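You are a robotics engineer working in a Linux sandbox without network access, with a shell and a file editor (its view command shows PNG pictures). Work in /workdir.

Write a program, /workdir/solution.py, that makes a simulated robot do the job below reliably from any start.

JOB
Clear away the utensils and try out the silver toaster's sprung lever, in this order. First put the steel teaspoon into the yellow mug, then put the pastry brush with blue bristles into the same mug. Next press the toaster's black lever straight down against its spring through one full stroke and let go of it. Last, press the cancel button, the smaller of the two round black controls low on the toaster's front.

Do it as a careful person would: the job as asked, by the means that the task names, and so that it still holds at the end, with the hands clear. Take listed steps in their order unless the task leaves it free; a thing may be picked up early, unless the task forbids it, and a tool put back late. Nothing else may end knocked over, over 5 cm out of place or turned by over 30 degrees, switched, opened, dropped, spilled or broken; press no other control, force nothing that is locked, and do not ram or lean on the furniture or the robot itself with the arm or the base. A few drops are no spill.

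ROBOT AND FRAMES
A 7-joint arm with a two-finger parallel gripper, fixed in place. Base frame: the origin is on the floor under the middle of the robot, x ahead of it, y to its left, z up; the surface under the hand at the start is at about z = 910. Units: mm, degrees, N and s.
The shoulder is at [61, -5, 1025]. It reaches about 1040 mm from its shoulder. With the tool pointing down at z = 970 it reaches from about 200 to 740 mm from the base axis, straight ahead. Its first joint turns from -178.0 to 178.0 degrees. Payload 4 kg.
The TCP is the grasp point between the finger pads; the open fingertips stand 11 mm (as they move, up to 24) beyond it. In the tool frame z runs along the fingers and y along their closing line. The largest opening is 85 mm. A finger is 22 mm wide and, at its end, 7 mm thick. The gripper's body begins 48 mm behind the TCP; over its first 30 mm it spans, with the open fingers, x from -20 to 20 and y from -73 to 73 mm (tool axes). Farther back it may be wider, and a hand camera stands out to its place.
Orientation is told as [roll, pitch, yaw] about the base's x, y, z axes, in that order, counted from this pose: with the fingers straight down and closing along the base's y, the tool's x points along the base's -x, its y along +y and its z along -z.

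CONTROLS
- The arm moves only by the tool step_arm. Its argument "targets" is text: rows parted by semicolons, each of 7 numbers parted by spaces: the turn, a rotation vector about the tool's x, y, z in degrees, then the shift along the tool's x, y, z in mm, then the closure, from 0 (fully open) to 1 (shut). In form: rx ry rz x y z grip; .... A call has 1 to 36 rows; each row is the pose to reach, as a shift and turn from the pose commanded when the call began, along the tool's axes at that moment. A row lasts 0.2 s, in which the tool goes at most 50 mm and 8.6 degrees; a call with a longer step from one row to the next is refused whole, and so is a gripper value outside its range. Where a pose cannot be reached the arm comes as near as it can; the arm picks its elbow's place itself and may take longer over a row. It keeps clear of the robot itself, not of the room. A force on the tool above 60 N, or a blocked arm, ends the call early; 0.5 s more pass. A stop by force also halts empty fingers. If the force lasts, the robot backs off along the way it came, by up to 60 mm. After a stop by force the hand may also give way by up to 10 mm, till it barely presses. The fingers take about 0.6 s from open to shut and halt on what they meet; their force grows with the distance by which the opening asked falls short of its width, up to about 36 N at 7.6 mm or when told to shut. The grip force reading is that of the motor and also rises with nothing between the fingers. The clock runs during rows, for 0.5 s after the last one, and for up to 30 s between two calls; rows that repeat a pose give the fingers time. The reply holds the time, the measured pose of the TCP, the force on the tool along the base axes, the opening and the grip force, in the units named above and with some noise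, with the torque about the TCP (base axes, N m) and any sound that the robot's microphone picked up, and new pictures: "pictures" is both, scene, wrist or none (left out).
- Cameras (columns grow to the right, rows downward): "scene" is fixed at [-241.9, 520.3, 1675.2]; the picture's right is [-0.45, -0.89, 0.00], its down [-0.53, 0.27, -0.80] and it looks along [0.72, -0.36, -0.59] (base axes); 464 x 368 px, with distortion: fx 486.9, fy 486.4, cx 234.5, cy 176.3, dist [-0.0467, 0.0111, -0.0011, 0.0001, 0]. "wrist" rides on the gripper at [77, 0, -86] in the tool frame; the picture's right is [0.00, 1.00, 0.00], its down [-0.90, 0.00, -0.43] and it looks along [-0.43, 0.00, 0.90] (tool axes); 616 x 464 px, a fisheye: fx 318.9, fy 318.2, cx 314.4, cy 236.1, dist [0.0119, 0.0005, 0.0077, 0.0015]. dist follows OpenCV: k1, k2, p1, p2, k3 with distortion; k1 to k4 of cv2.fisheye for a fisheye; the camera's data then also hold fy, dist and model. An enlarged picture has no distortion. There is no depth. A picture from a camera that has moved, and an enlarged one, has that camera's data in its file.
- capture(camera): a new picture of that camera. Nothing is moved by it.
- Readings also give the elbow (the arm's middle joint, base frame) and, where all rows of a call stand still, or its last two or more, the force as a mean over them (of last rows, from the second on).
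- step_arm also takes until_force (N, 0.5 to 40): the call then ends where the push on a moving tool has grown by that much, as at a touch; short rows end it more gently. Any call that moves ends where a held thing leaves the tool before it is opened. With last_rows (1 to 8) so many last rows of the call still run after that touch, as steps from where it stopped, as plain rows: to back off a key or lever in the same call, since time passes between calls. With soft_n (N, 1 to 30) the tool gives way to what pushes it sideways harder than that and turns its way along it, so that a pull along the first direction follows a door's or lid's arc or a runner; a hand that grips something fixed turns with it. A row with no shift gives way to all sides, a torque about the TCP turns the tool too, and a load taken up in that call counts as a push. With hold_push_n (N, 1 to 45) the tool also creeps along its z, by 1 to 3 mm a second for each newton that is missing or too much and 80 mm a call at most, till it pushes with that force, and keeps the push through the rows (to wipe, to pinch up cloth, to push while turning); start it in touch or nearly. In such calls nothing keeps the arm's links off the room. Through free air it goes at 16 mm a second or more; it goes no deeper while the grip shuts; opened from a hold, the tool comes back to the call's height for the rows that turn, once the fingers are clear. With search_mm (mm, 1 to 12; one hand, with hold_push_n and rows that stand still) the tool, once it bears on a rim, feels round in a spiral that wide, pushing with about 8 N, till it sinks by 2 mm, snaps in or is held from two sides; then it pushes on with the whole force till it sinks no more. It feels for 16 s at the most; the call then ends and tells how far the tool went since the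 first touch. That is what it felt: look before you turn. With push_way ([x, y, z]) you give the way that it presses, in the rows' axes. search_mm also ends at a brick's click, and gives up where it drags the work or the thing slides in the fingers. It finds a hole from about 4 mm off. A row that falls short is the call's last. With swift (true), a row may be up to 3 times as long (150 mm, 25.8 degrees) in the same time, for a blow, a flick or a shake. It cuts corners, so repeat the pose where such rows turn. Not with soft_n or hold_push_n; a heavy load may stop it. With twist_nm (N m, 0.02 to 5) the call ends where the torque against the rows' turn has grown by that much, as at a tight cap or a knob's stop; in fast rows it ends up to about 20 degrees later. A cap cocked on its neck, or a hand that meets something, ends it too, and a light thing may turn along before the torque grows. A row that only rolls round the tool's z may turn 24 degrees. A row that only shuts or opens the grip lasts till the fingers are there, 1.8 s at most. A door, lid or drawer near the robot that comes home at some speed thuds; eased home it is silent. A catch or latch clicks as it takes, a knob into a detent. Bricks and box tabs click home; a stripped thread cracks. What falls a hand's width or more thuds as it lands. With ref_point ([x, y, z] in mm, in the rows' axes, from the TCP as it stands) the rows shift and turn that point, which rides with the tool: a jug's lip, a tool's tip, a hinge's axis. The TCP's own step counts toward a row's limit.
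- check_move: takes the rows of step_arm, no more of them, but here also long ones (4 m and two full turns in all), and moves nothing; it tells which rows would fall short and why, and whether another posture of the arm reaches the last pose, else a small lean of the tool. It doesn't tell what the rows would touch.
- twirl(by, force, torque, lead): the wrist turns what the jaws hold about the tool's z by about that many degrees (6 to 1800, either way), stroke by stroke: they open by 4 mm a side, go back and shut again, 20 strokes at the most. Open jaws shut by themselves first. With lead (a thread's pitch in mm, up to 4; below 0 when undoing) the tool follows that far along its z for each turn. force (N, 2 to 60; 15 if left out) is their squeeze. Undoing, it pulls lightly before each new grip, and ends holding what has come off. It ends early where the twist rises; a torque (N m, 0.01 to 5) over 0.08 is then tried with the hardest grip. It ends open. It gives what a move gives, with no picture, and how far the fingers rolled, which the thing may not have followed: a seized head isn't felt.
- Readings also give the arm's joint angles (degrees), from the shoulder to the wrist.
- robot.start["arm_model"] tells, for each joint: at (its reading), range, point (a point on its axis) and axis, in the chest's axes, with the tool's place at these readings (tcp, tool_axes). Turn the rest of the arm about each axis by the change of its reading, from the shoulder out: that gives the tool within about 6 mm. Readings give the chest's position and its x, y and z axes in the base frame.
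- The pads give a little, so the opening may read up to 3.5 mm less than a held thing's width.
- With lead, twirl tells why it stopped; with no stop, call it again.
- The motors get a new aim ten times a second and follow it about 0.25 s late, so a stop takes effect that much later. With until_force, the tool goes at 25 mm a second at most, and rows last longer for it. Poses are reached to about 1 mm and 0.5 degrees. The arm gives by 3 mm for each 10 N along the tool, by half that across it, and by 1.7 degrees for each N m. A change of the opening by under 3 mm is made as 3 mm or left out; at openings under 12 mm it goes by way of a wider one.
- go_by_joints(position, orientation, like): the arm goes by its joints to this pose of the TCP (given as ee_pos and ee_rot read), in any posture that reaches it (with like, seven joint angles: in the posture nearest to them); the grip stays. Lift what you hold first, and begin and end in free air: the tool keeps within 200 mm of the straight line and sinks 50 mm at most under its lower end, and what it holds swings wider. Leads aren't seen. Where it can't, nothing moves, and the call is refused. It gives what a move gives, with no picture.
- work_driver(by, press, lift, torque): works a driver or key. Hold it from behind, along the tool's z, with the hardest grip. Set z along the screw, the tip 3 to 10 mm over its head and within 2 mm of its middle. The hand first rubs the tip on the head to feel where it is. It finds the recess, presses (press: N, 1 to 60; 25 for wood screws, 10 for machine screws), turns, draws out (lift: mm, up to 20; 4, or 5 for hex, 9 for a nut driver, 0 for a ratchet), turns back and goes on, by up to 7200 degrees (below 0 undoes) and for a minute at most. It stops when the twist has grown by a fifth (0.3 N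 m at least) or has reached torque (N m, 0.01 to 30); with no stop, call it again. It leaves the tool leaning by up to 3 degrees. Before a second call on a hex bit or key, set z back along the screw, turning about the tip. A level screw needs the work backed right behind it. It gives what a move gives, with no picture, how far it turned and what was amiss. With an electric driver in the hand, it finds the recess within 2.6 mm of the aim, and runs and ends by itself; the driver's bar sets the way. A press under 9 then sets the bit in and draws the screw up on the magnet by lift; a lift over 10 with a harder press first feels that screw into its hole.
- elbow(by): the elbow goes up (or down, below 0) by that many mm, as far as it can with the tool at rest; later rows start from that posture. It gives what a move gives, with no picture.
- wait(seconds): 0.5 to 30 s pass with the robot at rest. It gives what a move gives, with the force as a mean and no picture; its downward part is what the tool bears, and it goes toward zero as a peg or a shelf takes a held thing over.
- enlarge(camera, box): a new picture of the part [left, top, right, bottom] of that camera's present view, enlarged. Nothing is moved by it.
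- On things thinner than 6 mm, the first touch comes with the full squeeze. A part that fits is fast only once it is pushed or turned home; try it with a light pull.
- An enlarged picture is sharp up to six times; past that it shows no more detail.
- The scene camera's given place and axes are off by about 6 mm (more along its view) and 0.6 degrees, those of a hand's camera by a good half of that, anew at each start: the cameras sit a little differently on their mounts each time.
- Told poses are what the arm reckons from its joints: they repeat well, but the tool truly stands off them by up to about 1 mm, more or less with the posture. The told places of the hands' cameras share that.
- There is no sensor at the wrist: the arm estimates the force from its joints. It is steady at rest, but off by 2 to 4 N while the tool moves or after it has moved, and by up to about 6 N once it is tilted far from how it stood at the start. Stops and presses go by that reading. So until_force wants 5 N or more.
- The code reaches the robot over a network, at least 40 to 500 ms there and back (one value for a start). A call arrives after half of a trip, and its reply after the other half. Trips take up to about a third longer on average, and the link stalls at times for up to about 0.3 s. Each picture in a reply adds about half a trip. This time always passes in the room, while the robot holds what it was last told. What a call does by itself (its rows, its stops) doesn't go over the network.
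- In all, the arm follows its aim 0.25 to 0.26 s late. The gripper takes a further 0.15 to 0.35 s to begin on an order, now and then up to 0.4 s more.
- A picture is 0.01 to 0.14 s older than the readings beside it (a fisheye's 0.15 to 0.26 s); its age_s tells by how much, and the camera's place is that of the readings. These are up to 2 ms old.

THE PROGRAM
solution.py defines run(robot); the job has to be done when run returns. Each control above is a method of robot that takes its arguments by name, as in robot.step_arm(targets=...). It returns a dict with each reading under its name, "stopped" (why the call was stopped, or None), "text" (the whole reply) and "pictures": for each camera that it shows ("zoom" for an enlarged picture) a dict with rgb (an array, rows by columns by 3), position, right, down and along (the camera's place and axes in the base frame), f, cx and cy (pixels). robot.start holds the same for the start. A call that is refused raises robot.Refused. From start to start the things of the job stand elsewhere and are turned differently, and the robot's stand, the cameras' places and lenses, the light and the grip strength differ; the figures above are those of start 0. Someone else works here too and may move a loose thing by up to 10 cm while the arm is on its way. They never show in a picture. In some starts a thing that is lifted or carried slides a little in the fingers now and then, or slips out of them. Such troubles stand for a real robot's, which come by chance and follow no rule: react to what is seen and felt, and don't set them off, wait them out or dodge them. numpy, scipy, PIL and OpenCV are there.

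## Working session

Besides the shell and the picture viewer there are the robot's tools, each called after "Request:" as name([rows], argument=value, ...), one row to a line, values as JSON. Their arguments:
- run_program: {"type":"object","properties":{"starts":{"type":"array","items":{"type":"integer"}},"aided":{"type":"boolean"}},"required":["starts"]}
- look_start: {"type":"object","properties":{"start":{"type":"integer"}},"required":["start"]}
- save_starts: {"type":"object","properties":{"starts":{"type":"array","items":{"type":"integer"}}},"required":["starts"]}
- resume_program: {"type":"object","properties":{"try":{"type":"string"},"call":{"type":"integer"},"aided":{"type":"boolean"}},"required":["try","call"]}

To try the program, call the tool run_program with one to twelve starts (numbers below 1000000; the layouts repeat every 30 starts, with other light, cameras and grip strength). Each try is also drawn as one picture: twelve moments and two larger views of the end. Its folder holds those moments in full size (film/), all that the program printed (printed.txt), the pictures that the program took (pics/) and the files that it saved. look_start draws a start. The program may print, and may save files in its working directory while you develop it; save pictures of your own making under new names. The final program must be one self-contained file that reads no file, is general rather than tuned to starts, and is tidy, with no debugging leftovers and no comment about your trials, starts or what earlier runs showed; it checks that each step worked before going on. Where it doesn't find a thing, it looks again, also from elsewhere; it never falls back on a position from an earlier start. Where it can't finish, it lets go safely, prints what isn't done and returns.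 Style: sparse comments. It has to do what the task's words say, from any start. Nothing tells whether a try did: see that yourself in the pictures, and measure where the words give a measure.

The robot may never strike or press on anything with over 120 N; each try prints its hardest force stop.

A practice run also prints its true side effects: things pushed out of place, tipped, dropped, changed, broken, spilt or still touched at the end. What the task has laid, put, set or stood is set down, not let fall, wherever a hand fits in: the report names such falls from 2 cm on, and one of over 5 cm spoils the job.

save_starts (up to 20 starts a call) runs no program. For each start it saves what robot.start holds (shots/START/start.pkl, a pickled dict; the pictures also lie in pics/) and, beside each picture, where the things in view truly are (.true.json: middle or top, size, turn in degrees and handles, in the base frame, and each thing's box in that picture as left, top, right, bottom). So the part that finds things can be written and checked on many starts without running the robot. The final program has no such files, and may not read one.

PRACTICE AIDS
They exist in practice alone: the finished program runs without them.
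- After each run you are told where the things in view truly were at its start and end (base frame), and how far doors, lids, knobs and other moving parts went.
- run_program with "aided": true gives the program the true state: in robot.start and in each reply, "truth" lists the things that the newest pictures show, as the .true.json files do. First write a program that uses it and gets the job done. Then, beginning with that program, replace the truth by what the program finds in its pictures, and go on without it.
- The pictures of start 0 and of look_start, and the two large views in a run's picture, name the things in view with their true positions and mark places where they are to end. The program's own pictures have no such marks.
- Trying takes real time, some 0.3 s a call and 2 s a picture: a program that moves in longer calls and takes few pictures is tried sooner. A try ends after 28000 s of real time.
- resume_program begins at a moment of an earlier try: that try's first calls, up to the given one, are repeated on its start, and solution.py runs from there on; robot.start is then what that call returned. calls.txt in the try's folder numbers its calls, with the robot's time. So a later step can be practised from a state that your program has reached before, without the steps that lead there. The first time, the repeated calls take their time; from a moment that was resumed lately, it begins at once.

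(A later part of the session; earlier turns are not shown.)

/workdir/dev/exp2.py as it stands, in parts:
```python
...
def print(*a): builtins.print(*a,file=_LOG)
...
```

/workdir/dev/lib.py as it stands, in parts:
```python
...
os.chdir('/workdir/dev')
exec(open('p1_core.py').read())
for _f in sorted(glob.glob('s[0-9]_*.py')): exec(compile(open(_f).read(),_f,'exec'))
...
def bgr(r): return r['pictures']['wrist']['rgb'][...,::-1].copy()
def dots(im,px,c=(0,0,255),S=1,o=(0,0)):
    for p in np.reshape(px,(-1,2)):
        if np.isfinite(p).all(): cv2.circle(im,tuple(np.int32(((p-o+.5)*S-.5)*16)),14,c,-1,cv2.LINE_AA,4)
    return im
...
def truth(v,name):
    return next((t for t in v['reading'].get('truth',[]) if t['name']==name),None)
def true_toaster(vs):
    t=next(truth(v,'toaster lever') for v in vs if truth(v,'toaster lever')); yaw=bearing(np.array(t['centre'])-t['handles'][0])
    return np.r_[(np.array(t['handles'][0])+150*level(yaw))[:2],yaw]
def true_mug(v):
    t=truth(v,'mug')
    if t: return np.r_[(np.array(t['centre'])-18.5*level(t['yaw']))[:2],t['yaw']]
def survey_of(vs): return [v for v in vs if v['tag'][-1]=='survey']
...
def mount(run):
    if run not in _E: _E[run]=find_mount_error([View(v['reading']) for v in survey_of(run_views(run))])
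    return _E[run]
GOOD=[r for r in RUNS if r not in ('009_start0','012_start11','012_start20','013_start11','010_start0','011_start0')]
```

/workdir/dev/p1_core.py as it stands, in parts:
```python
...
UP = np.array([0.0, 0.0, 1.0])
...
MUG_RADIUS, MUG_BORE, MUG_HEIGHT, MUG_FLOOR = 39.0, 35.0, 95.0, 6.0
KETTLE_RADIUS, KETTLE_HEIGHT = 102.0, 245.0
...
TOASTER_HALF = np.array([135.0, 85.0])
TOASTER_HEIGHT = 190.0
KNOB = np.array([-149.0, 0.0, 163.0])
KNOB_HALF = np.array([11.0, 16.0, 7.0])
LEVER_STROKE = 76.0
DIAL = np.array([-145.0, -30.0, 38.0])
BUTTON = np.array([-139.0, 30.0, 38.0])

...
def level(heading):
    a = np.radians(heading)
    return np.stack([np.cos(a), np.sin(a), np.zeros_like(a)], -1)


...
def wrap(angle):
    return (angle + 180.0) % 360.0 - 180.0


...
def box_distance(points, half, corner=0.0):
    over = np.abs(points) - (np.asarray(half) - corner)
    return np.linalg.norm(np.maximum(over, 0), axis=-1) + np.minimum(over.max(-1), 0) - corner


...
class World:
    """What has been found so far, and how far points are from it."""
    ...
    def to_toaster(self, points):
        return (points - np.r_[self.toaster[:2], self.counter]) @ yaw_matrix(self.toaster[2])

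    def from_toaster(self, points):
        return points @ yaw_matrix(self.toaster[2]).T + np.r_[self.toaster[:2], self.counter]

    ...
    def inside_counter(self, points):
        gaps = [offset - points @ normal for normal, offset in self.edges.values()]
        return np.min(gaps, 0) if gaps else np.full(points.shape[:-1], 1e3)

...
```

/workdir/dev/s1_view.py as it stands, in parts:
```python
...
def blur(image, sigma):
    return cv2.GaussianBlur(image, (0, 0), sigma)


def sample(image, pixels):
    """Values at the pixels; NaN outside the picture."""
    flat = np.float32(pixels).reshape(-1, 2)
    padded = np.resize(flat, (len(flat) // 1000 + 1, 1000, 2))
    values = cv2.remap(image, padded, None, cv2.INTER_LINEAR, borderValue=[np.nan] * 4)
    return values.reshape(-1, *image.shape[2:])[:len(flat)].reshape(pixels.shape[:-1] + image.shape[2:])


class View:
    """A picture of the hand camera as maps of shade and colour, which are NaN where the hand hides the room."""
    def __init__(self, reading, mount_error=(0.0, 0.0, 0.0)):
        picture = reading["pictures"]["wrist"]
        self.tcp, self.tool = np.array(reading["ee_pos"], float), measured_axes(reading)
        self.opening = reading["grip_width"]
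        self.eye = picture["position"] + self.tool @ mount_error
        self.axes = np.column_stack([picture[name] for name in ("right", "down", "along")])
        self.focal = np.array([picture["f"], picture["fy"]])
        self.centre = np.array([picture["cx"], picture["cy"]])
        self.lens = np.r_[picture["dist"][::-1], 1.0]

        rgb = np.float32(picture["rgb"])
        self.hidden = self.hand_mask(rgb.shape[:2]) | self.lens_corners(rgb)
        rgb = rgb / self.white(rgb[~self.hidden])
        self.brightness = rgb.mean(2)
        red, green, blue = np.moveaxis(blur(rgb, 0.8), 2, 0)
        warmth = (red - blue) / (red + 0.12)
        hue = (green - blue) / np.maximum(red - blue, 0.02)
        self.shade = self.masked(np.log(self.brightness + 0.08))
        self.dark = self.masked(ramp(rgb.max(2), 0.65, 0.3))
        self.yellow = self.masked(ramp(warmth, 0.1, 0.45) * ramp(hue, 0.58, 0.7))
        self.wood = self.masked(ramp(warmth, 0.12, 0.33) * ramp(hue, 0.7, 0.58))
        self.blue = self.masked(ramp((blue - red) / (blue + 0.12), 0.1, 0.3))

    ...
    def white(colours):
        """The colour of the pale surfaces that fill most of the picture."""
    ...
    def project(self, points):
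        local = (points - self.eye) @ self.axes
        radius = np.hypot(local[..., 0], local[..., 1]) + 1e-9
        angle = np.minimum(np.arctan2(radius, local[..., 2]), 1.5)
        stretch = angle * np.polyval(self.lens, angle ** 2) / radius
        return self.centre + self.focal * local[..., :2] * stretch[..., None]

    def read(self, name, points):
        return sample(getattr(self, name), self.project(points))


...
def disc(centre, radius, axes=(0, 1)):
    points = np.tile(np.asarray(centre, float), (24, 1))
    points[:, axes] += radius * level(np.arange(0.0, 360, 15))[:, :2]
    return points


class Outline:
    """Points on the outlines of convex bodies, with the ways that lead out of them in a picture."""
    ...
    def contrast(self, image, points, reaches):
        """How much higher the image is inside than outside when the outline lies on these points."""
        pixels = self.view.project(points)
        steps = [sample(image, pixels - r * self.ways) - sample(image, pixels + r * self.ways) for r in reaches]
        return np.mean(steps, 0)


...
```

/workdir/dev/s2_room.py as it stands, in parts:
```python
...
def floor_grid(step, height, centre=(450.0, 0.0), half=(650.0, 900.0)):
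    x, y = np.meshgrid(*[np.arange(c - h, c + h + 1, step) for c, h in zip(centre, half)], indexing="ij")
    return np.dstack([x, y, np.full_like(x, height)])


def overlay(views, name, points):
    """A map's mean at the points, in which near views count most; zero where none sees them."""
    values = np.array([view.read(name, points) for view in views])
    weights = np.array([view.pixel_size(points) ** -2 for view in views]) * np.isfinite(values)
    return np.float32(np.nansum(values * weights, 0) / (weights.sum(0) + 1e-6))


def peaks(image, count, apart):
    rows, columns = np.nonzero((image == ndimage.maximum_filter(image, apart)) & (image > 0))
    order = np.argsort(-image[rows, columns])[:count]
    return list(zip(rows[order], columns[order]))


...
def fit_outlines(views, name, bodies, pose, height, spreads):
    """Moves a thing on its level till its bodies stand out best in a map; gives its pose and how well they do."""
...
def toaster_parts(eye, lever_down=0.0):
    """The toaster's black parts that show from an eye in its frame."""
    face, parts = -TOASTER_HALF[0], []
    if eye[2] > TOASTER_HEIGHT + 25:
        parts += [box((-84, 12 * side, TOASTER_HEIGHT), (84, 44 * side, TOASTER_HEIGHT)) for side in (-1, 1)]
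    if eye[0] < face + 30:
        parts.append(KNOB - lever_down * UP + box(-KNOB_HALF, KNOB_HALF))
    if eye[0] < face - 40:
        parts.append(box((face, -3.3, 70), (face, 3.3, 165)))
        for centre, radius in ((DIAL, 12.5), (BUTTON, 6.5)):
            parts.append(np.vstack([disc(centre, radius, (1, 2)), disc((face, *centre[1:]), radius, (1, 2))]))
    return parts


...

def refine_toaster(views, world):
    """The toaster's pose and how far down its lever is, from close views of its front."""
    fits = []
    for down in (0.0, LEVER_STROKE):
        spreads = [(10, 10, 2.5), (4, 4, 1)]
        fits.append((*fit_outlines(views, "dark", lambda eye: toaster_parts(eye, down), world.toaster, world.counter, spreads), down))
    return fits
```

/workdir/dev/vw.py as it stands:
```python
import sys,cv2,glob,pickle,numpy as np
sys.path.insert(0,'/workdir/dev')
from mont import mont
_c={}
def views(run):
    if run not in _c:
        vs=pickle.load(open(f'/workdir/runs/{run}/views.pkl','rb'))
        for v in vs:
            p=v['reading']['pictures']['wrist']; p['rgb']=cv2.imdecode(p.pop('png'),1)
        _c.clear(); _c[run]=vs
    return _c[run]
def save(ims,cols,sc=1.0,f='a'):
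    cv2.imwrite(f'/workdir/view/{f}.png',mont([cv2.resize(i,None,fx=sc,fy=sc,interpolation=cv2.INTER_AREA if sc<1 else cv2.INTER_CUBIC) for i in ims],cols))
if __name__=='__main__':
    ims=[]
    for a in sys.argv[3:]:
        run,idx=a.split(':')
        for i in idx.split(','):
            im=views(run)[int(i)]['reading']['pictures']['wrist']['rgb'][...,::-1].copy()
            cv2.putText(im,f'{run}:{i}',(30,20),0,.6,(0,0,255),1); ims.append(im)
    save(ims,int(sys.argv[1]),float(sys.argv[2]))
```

View /workdir/view/a.png

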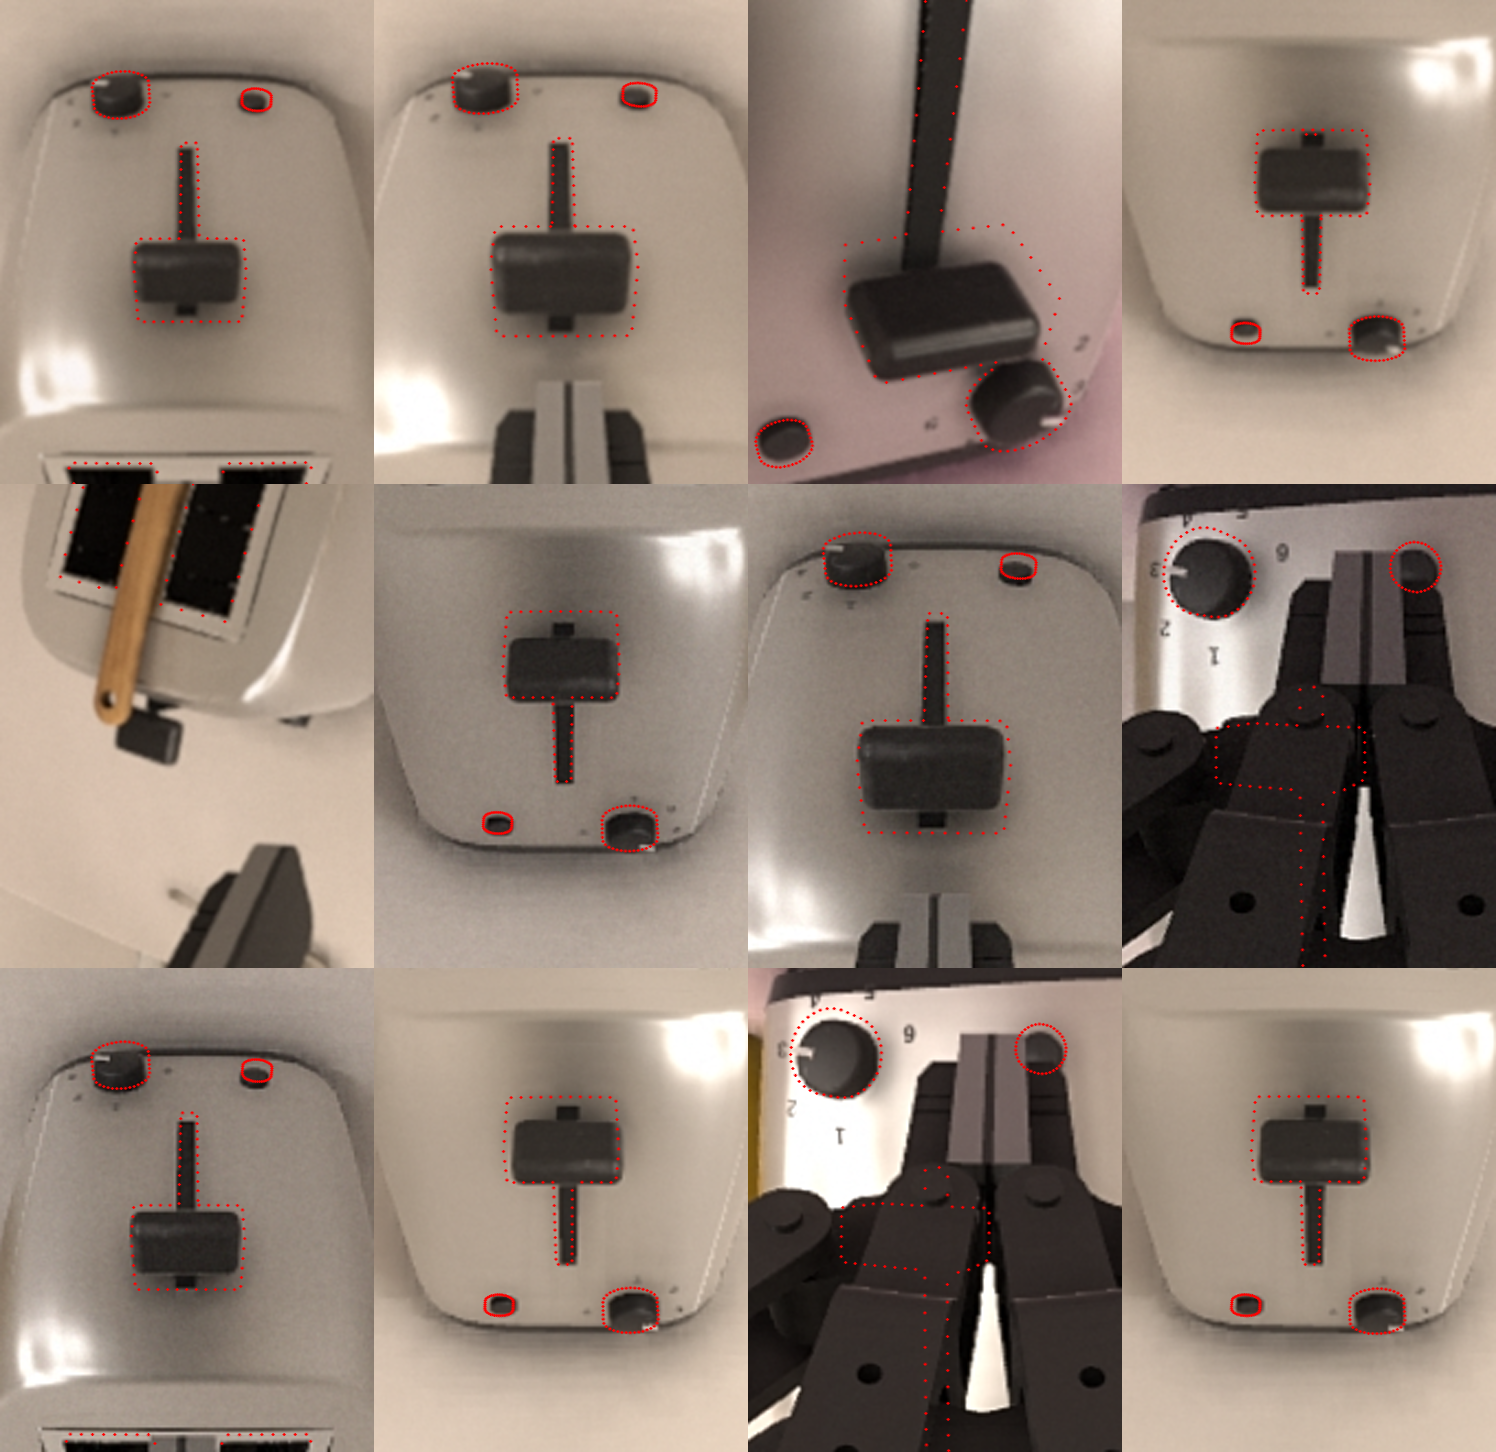

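```bash
cd /workdir/dev; cat > t4.py <<'EOF'
from lib import *
D=[]
for run in GOOD:
    vs=run_views(run); e=mount(run); w=World(); w.toaster=true_toaster(vs)
    for v in vs:
        if v['tag'][-1] in('inspect_toaster','press_lever'): D.append((View(v['reading'],e),w,truth(v,'toaster lever')['now']))
def sc(bodies):
    s=0
    for v,w,down in D:
        o=Outline(v,[w.from_toaster(b) for b in bodies(down)]); s+=np.nansum(o.contrast(v.dark,o.points,(1,2,3)))/40
    return -s/len(D)
def cyl(v,z,r,u): return np.vstack([disc((u,v,z),r,(1,2)),disc((-135,v,z),r,(1,2))])
for name,f,x0 in (('knob',lambda p:lambda d:[box((p[0],p[2],p[4]-d),(p[1],p[3],p[5]-d))],[-159,-143,-15.5,15.5,158,168]),
  ('dial',lambda p:lambda d:[cyl(*p)],[-30,38,11.5,-144]),('btn',lambda p:lambda d:[cyl(*p)],[30,38,6,-138]),
  ('slot',lambda p:lambda d:[box((-135,p[0],p[2]),(-135,p[1],p[3]))],[-3,3,72,165])):
    r=optimize.minimize(lambda p:sc(f(p)),x0,method='Nelder-Mead',options=dict(maxfev=250,initial_simplex=np.vstack([x0,x0+1.5*np.eye(len(x0))]))); print(name,r.x,r.fun)
EOF
time python t4.py
```

```text
knob [-154.5 -134.6  -16.8   15.6  151.1  159.3] -0.5232479572296143
dial [ -30.2   40.1   11.4 -143.1] -0.6030298471450806
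btn [  28.9   40.8    6.1 -137.7] -0.755101203918457
slot [ -4.2   2.9  73.8 165.6] -0.5253239870071411
real	0m18.321s
user	0m18.108s
sys	0m0.313s
```

```bash
cd /workdir/dev; python - <<'EOF'
s=open('t4.py').read()
s=s[:s.index("for name,f,x0")]+'''
for name,f,x0 in (('knob',lambda p:lambda d:[box((p[0],-p[2],163-p[3]-d),(p[1],p[2],163+p[3]-d))],[-159,-143,15.5,5]),
  ('dial',lambda p:lambda d:[cyl(-30,38,*p)],[11.5,-144]),('btn',lambda p:lambda d:[cyl(30,38,*p)],[6,-138])):
    r=optimize.minimize(lambda p:sc(f(p)),x0,method='Nelder-Mead',options=dict(maxfev=150,initial_simplex=np.vstack([x0,x0+1.5*np.eye(len(x0))]))); print(name,r.x,r.fun)
'''
open('t4.py','w').write(s)
EOF
python t4.py
```

```text
knob [-158.2 -144.7   15.2    6.9] -0.48282429575920105
dial [  11.8 -141.9] -0.5716695189476013
btn [   6.7 -135.8] -0.6806504130363464
```

```bash
cd /workdir/dev; python - <<'EOF'
s=open('p1_core.py').read()
s=s.replace("KNOB = np.array([-149.0, 0.0, 163.0])","KNOB = np.array([-151.0, 0.0, 163.0])").replace("KNOB_HALF = np.array([11.0, 16.0, 7.0])","KNOB_HALF = np.array([7.5, 15.5, 6.5])")
s=s.replace("DIAL = np.array([-145.0,","DIAL = np.array([-143.0,").replace("BUTTON = np.array([-139.0,","BUTTON = np.array([-138.0,")
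open('p1_core.py','w').write(s)
s=open('s2_room.py').read()
s=s.replace("((DIAL, 12.5), (BUTTON, 6.5))","((DIAL, 11.8), (BUTTON, 6.3))").replace("box((face, -3.3, 70), (face, 3.3, 165))","box((face, -3.4, 72), (face, 3.4, 166))")
open('s2_room.py','w').write(s)
EOF
cat > t5.py <<'EOF'
from lib import *
import warnings; warnings.simplefilter('ignore')
ims=[]
for run in GOOD[:8:2]:
    vs=run_views(run); e=mount(run); w=World(); w.toaster=true_toaster(vs)
    V=[View(v['reading'],e) for v in survey_of(vs)]
    g=w.from_toaster(floor_grid(4.0,0.0,(0,-150),(480,720)))
    st=np.array([v.read('shade',g) for v in V])
    im=np.nanmedian(st,0); gx=np.abs(st[:,2:,1:-1]-st[:,:-2,1:-1]); gy=np.abs(st[:,1:-1,2:]-st[:,1:-1,:-2])
    gx,gy=[np.nanmedian(np.minimum(a,.1),0) for a in (gx,gy)]
    ims+= [np.uint8(np.nan_to_num(np.exp(im)*170).clip(0,255))[::-1,::-1,None].repeat(3,2), np.uint8(np.nan_to_num(np.dstack([gx,gx*0,gy])*2500))[::-1,::-1]]
    g=floor_grid(4.0,910+228.,w.toaster[:2]+[0,-150],(480,720)); ims.append(np.uint8(overlay(V,'dark',g)*255)[::-1,::-1,None].repeat(3,2))
    g=floor_grid(4.0,910+55.,w.toaster[:2]+[0,-150],(480,720)); ims.append(np.uint8(np.dstack([overlay(V,n,g) for n in('blue','yellow','wood')])*255)[::-1,::-1])
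save(ims,4,1.05)
EOF
python t5.py
```

```text
(no output)
```

View /workdir/view/a.png

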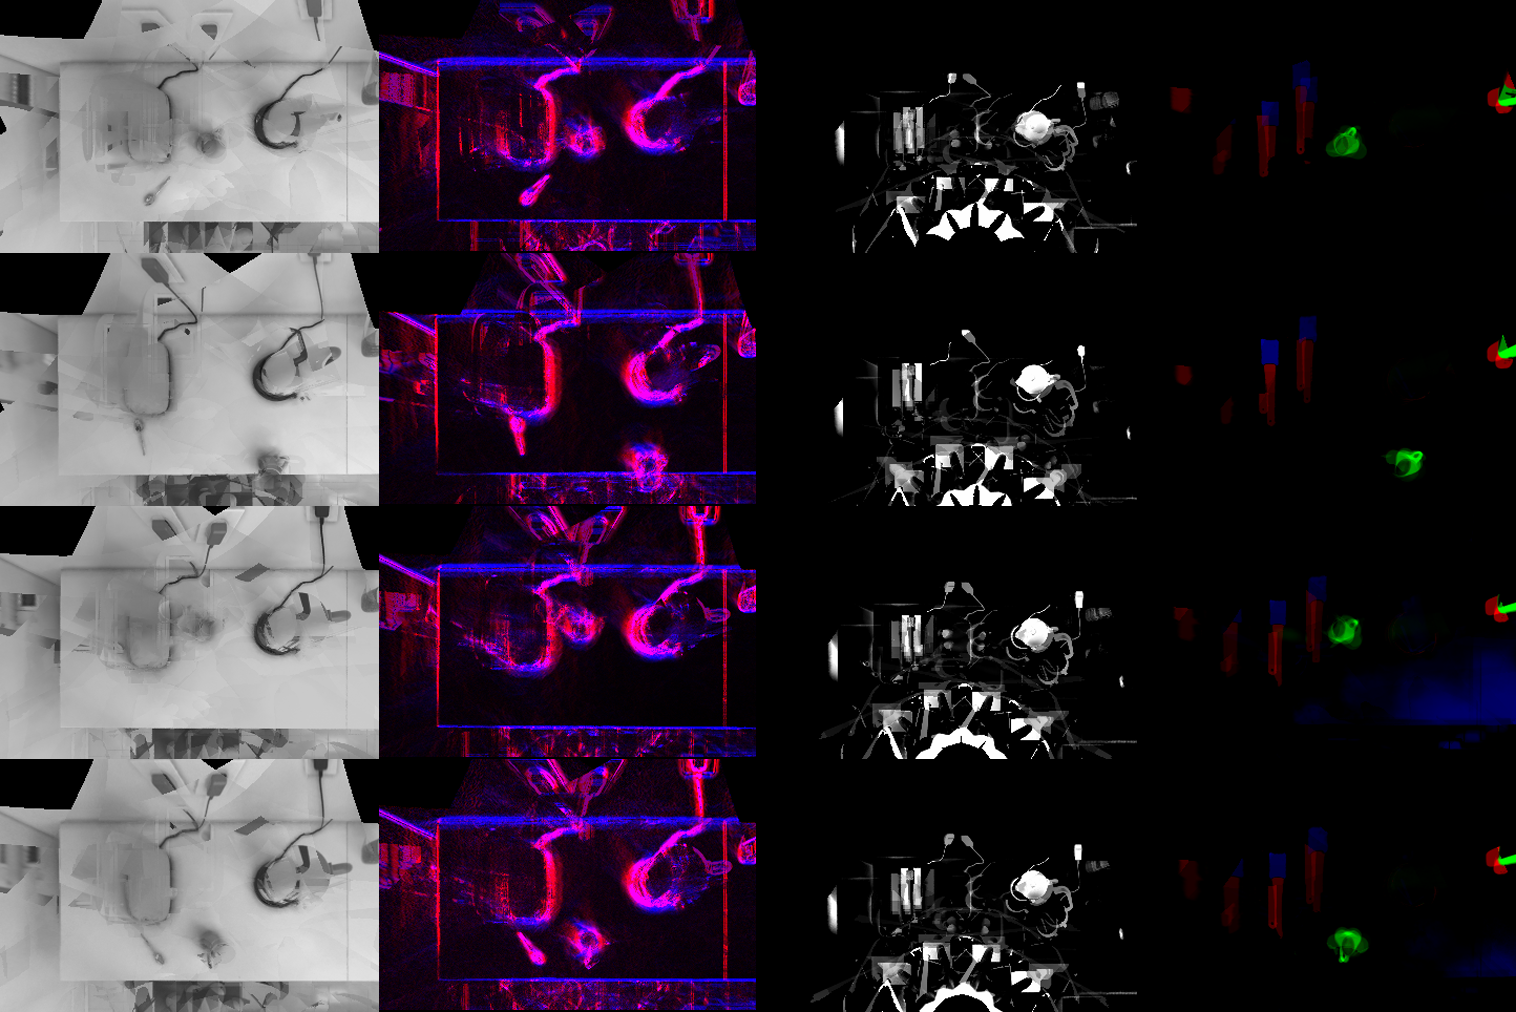

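```bash
cd /workdir/dev; python - <<'EOF'
s=open('s1_view.py').read()
s=s.replace('''        rgb = rgb / self.white(rgb[~self.hidden])
        self.brightness = rgb.mean(2)
        red, green, blue = np.moveaxis(blur(rgb, 0.8), 2, 0)
''','''        white = self.white(rgb[~self.hidden])
        rgb = rgb / white
        self.brightness = rgb.mean(2)
        red, green, blue = np.moveaxis(blur(np.minimum(rgb, 255 / white.max()), 0.8), 2, 0)
''')
open('s1_view.py','w').write(s)
s=open('s2_room.py').read()
s=s[:s.index("def refine_toaster")]+'''def refine_toaster(views, world):
    """The toaster's pose and how far down its lever is, from close views of its front; None if it isn't there."""
    fits = []
    for down in (0.0, LEVER_STROKE):
        spreads = [(10, 10, 1.0), (4, 4, 0.3)]
        pose, quality = fit_outlines(views, "dark", lambda eye: toaster_parts(eye, down), world.toaster, world.counter, spreads)
        fits.append((quality, pose, down))
    quality, pose, down = max(fits, key=lambda found: found[0])
    return (pose, down) if quality > 1.2 else None


def find_edges(views, world):
    """The counter's bounds: long lines at its height that run square to the toaster."""
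    edges = {}
    for name, turn, start in (("back", 0, 150), ("left", 90, 120), ("front", 180, 170), ("right", -90, 120)):
        normal, along = level(world.toaster[2] + turn), level(world.toaster[2] + turn + 90)
        span = np.arange(-300.0, 200, 5) * np.sign(turn) if abs(turn) == 90 else np.arange(-450.0, 450, 5)
        offsets = np.arange(start, 700.0, 4)
        points = world.from_toaster(np.zeros(3)) + offsets[:, None, None] * normal - span[:, None] * along
        steps = np.abs([view.read("shade", points + 4 * normal) - view.read("shade", points - 4 * normal) for view in views])
        strength = np.ma.median(np.ma.masked_invalid(steps), 0).filled(0).clip(0, 0.06)
        profile = np.median(strength, 1)
        if profile.max() > 0.022:
            edges[name] = (normal, points[np.argmax(profile > 0.75 * profile.max()), 0] @ normal)
    return edges


def best_heading(views, name, foot, profile):
    """The side of an upright thing on which a map shows a handle of this profile (radius, height)."""
    headings, profile = np.arange(-180.0, 180, 5), np.asarray(profile, float)
    points = foot + profile[:, :1] * level(headings)[:, None] + profile[:, 1:] * UP
    return headings[ndimage.gaussian_filter1d(overlay(views, name, points).mean(1), 1.5, mode="wrap").argmax()]


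def find_kettle(views, world):
    """A kettle's place and the side of its handle, by its round black lid and base; None if there is none."""
    grid = floor_grid(6.0, world.counter + KETTLE_HEIGHT - 17)
    lid = blur(overlay(views, "dark", grid), 5)
    lid *= (world.inside_counter(grid) > 60) & (box_distance(world.to_toaster(grid)[..., :2], TOASTER_HALF) > 60)
    for cell in peaks(lid * (lid > 0.55), 1, 25):
        base = [np.vstack([disc((0, 0, z), 88.0) for z in (0, 14)])]
        pose, _ = fit_outlines(views, "dark", lambda eye: base, np.r_[grid[cell][:2], 0], world.counter, [(22, 22, 1), (5, 5, 1)])
        profile = [(90, 205), (110, 205), (128, 190), (132, 160), (132, 120), (120, 85)]
        return pose[:2], best_heading(views, "dark", np.r_[pose[:2], world.counter], profile)
    return None


def mug_body(eye):
    return [np.vstack([disc((0, 0, z), r) for r, z in ((MUG_RADIUS - 7, 0), (MUG_RADIUS - 2, 10), (MUG_RADIUS, MUG_HEIGHT))])]


def find_mug(views, world, near=None):
    """The mug's place and the side of its handle; None if it isn't seen."""
    grid = floor_grid(6.0, world.counter + 60)
    yellow = blur(overlay(views, "yellow", grid), 4) * (world.inside_counter(grid) > 10)
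    if near is not None:
        yellow *= np.linalg.norm(grid[..., :2] - near, axis=-1) < 170
    guesses = [grid[cell][:2] for cell in peaks(yellow * (yellow > 0.02), 3, 15)] + [near] * (near is not None)
    spreads = [(35, 35, 1), (10, 10, 1), (3, 3, 1)]
    fits = [fit_outlines(views, "yellow", mug_body, np.r_[guess, 0], world.counter, spreads) for guess in guesses]
    pose, quality = max(fits, key=lambda found: found[1], default=(None, 0))
    if quality < 0.0:
        return None
    profile = [(50, 78), (60, 76), (69, 66), (72, 52), (66, 36), (54, 26)]
    return pose[:2], best_heading(views, "yellow", np.r_[pose[:2], world.counter], profile), quality
'''
open('s2_room.py','w').write(s)
EOF
cat >> lib.py <<'EOF'
def true_world(run):
    vs=run_views(run); w=World(); w.toaster=true_toaster(vs); yaw=w.toaster[2]
    w.edges={n:(level(yaw+a),o+level(yaw+a)[:2]@w.toaster[:2]) for n,a,o in (('back',0,248),('left',90,345),('front',180,358))}
    w.kettle=w.from_toaster(np.array([5.,-482,0]))[:2]; w.kettle_handle=yaw-80
    m=next(true_mug(v) for v in vs if true_mug(v) is not None); w.mug,w.mug_handle=m[:2],m[2]
    return w
EOF
cat > t5.py <<'EOF'
from lib import *
for run in GOOD:
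    vs=run_views(run); e=mount(run); w=World(); w.toaster=true_toaster(vs); W=true_world(run)
    V=[View(v['reading'],e) for v in survey_of(vs)]
    t0=time.time(); w.edges=find_edges(V,w); k=find_kettle(V,w); m=find_mug(V,w)
    print(run,{n:round(o-nn[:2]@w.toaster[:2]) for n,(nn,o) in w.edges.items()},w.to_toaster(np.r_[k[0],0])[:2],k[1],'mug',m[0]-W.mug,wrap(m[1]-W.mug_handle),round(m[2],2),f'{time.time()-t0:.1f}s')
    out=[]
    for i,v in enumerate(vs):
        if v['tag'][-1] in ('put_in_mug','look_at','stands_in_mug'):
            T=true_mug(v); T=np.r_[W.mug,W.mug_handle] if T is None else T
            m=find_mug([View(v['reading'],e)],w,T[:2]+[4,-3]); out.append(f"{i}{v['tag'][-1][0]} {np.linalg.norm(m[0]-T[:2]):.0f}/{wrap(m[1]-T[2]):.0f}/{m[2]:.2f}")
    print('    ',' | '.join(out))
EOF
time python t5.py
```

```text
009_start9 {'back': 230, 'left': 340, 'front': 362} [   2.1 -482.7] -85.0 mug [ 0.1 -3.6] 0.0 1.2 0.4s
     17p 1/0/0.13 | 18p 64/25/0.05 | 19p 1/-55/0.31 | 20s 2/170/0.34 | 21l 49/-105/0.09 | 25p 4/-70/0.07 | 26p 99/-150/0.02 | 27p 0/-60/0.27 | 28s 2/175/0.33 | 29l 4/-5/0.11
012_start0 {'back': 230, 'left': 344, 'front': 362} [   5.2 -479. ] -80.0 mug [ 4.6 -1.1] 1.0 0.81 0.4s
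     11p 21/-14/0.06 | 12p 35/-179/0.00 | 13p 16/-79/0.11 | 14s 13/-19/0.05 | 15l 55/41/0.09 | 20p 30/-29/0.07 | 21p 18/-24/0.06 | 22p 1/-39/0.38 | 23s 3/-3/0.36 | 24l 59/-173/0.11
012_start10 {'back': 234, 'left': 344, 'front': 358} [   5.5 -478. ] -80.0 mug [ 0.8 -5. ] 2.0 0.84 0.4s
     13p 16/-3/0.09 | 14p 17/2/0.07 | 15p 1/-93/0.38 | 16s 3/-23/0.41 | 17l 52/42/0.10 | 21p 53/-53/0.09 | 22p 19/-18/0.04 | 23p 1/-88/0.18 | 24p 52/-48/0.09 | 25p 19/-18/0.05 | 26p 1/-88/0.18 | 27p 41/177/0.09 | 28p 19/-18/0.04 | 29p 2/-88/0.18 | 30p 53/-53/0.08 | 31p 18/-18/0.04 | 32p 2/-88/0.19 | 33p 56/-53/0.09 | 34p 19/-18/0.05 | 35p 1/-88/0.19 | 36p 44/-178/0.09 | 37p 19/-18/0.05 | 38p 1/-83/0.34 | 39s 3/142/0.36 | 40l 55/177/0.09
012_start12 {'back': 226, 'left': 340, 'front': 362} [  -0.7 -482.4] -80.0 mug [-3.5 -1.8] -2.0 1.86 0.5s
     18p 32/-32/0.08 | 19p 5/8/0.00 | 20p 2/-137/0.47 | 21s 2/-77/0.30 | 22l 64/-112/0.11 | 29s 2/3/0.20 | 30l 64/-112/0.10 | 35p 61/103/0.12 | 36p 5/8/0.00 | 37p 3/-7/0.26 | 38s 3/-7/0.30 | 39l 63/113/0.11
012_start16 {'back': 226, 'left': 340, 'front': 362} [   0.1 -482.5] -80.0 mug [-2.5 -3.8] 0.0 1.82 0.5s
     19p 65/-115/0.10 | 20p 6/160/0.07 | 21p 1/5/0.33 | 22s 2/10/0.34 | 23l 59/55/0.10 | 27p 57/-65/0.13 | 28p 201/120/0.02 | 29p 1/5/0.31 | 30s 2/10/0.33 | 31l 58/-115/0.09Traceback (most recent call last):
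  File "/workdir/dev/t5.py", line 6, in <module>
    print(run,{n:round(o-nn[:2]@w.toaster[:2]) for n,(nn,o) in w.edges.items()},w.to_toaster(np.r_[k[0],0])[:2],k[1],'mug',m[0]-W.mug,wrap(m[1]-W.mug_handle),round(m[2],2),f'{time.time()-t0:.1f}s')
                                                                                                   ~^^^
TypeError: 'NoneType' object is not subscriptable

real	0m19.053s
user	0m19.014s
sys	0m0.236s
```

```bash
cd /workdir/dev; cat > t6.py <<'EOF'
from lib import *
ims=[];ms=[];ws=[]
for run,i in (('012_start0',11),('012_start0',15),('012_start10',17),('012_start10',21),('012_start12',22),('012_start16',19),('012_start16',31),('012_start8',23)):
    vs=run_views(run); v=View(vs[i]['reading'],mount(run)); T=true_mug(vs[i])
    c=v.project(np.r_[T[:2],1005]); org=np.int32(np.clip(c-[85,85],0,[616-170,464-170])); S=2.2
    sl=(slice(org[1],org[1]+170),slice(org[0],org[0]+170))
    im=cv2.resize(bgr(vs[i]['reading'])[sl],None,fx=S,fy=S,interpolation=cv2.INTER_CUBIC)
    ims.append(dots(im,v.project(disc(np.r_[T[:2],1005],39)),S=S,o=org))
    ms.append(cv2.resize(np.uint8(255*np.nan_to_num(np.dstack([v.blue,v.yellow,v.wood]),nan=.3)[sl]),None,fx=S,fy=S))
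    rgb=np.float32(vs[i]['reading']['pictures']['wrist']['rgb']); wh=v.white(rgb[~v.hidden])
    print(run,i,wh,[ (np.median(sample(rgb,v.project(disc(np.r_[T[:2],1005],r))),0)/wh*100).round() for r in (33,36,37.5,39,43)])
save(ims[:4]+ms[:4]+ims[4:]+ms[4:],4)
EOF
python t6.py
```

```text
012_start0 11 [218.9 208.7 197.5] [array([67., 65., 56.], dtype=float32), array([79., 77., 71.], dtype=float32), array([97., 95., 84.], dtype=float32), array([102.,  97.,  74.], dtype=float32), array([108., 107.,  99.], dtype=float32)]
012_start0 15 [215.4 206.6 196.9] [array([63., 61., 56.], dtype=float32), array([88., 87., 77.], dtype=float32), array([104., 103.,  77.], dtype=float32), array([100.,  96.,  72.], dtype=float32), array([89., 88., 86.], dtype=float32)]
012_start10 17 [183.6 169.9 157.6] [array([64., 60., 53.], dtype=float32), array([102., 100.,  83.], dtype=float32), array([111., 107.,  81.], dtype=float32), array([105., 101.,  80.], dtype=float32), array([94., 93., 90.], dtype=float32)]
012_start10 21 [175.6 162.  149.3] [array([70., 61., 50.], dtype=float32), array([75., 68., 59.], dtype=float32), array([97., 93., 76.], dtype=float32), array([90., 82., 55.], dtype=float32), array([88., 88., 87.], dtype=float32)]
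012_start12 22 [187.8 172.9 160.5] [array([63., 61., 55.], dtype=float32), array([75., 71., 60.], dtype=float32), array([85., 82., 69.], dtype=float32), array([94., 91., 71.], dtype=float32), array([91., 89., 79.], dtype=float32)]
012_start16 19 [239.8 217.5 195.6] [array([76., 75., 69.], dtype=float32), array([92., 91., 83.], dtype=float32), array([105., 107.,  81.], dtype=float32), array([99., 98., 73.], dtype=float32), array([85., 85., 84.], dtype=float32)]
012_start16 31 [195.3 177.  158.7] [array([61., 59., 54.], dtype=float32), array([82., 81., 65.], dtype=float32), array([88., 84., 67.], dtype=float32), array([99., 92., 69.], dtype=float32), array([93., 91., 87.], dtype=float32)]
012_start8 23 [198.6 178.4 159. ] [array([78., 71., 57.], dtype=float32), array([86., 79., 67.], dtype=float32), array([92., 86., 70.], dtype=float32), array([100.,  97.,  74.], dtype=float32), array([100.,  95.,  94.], dtype=float32)]
```

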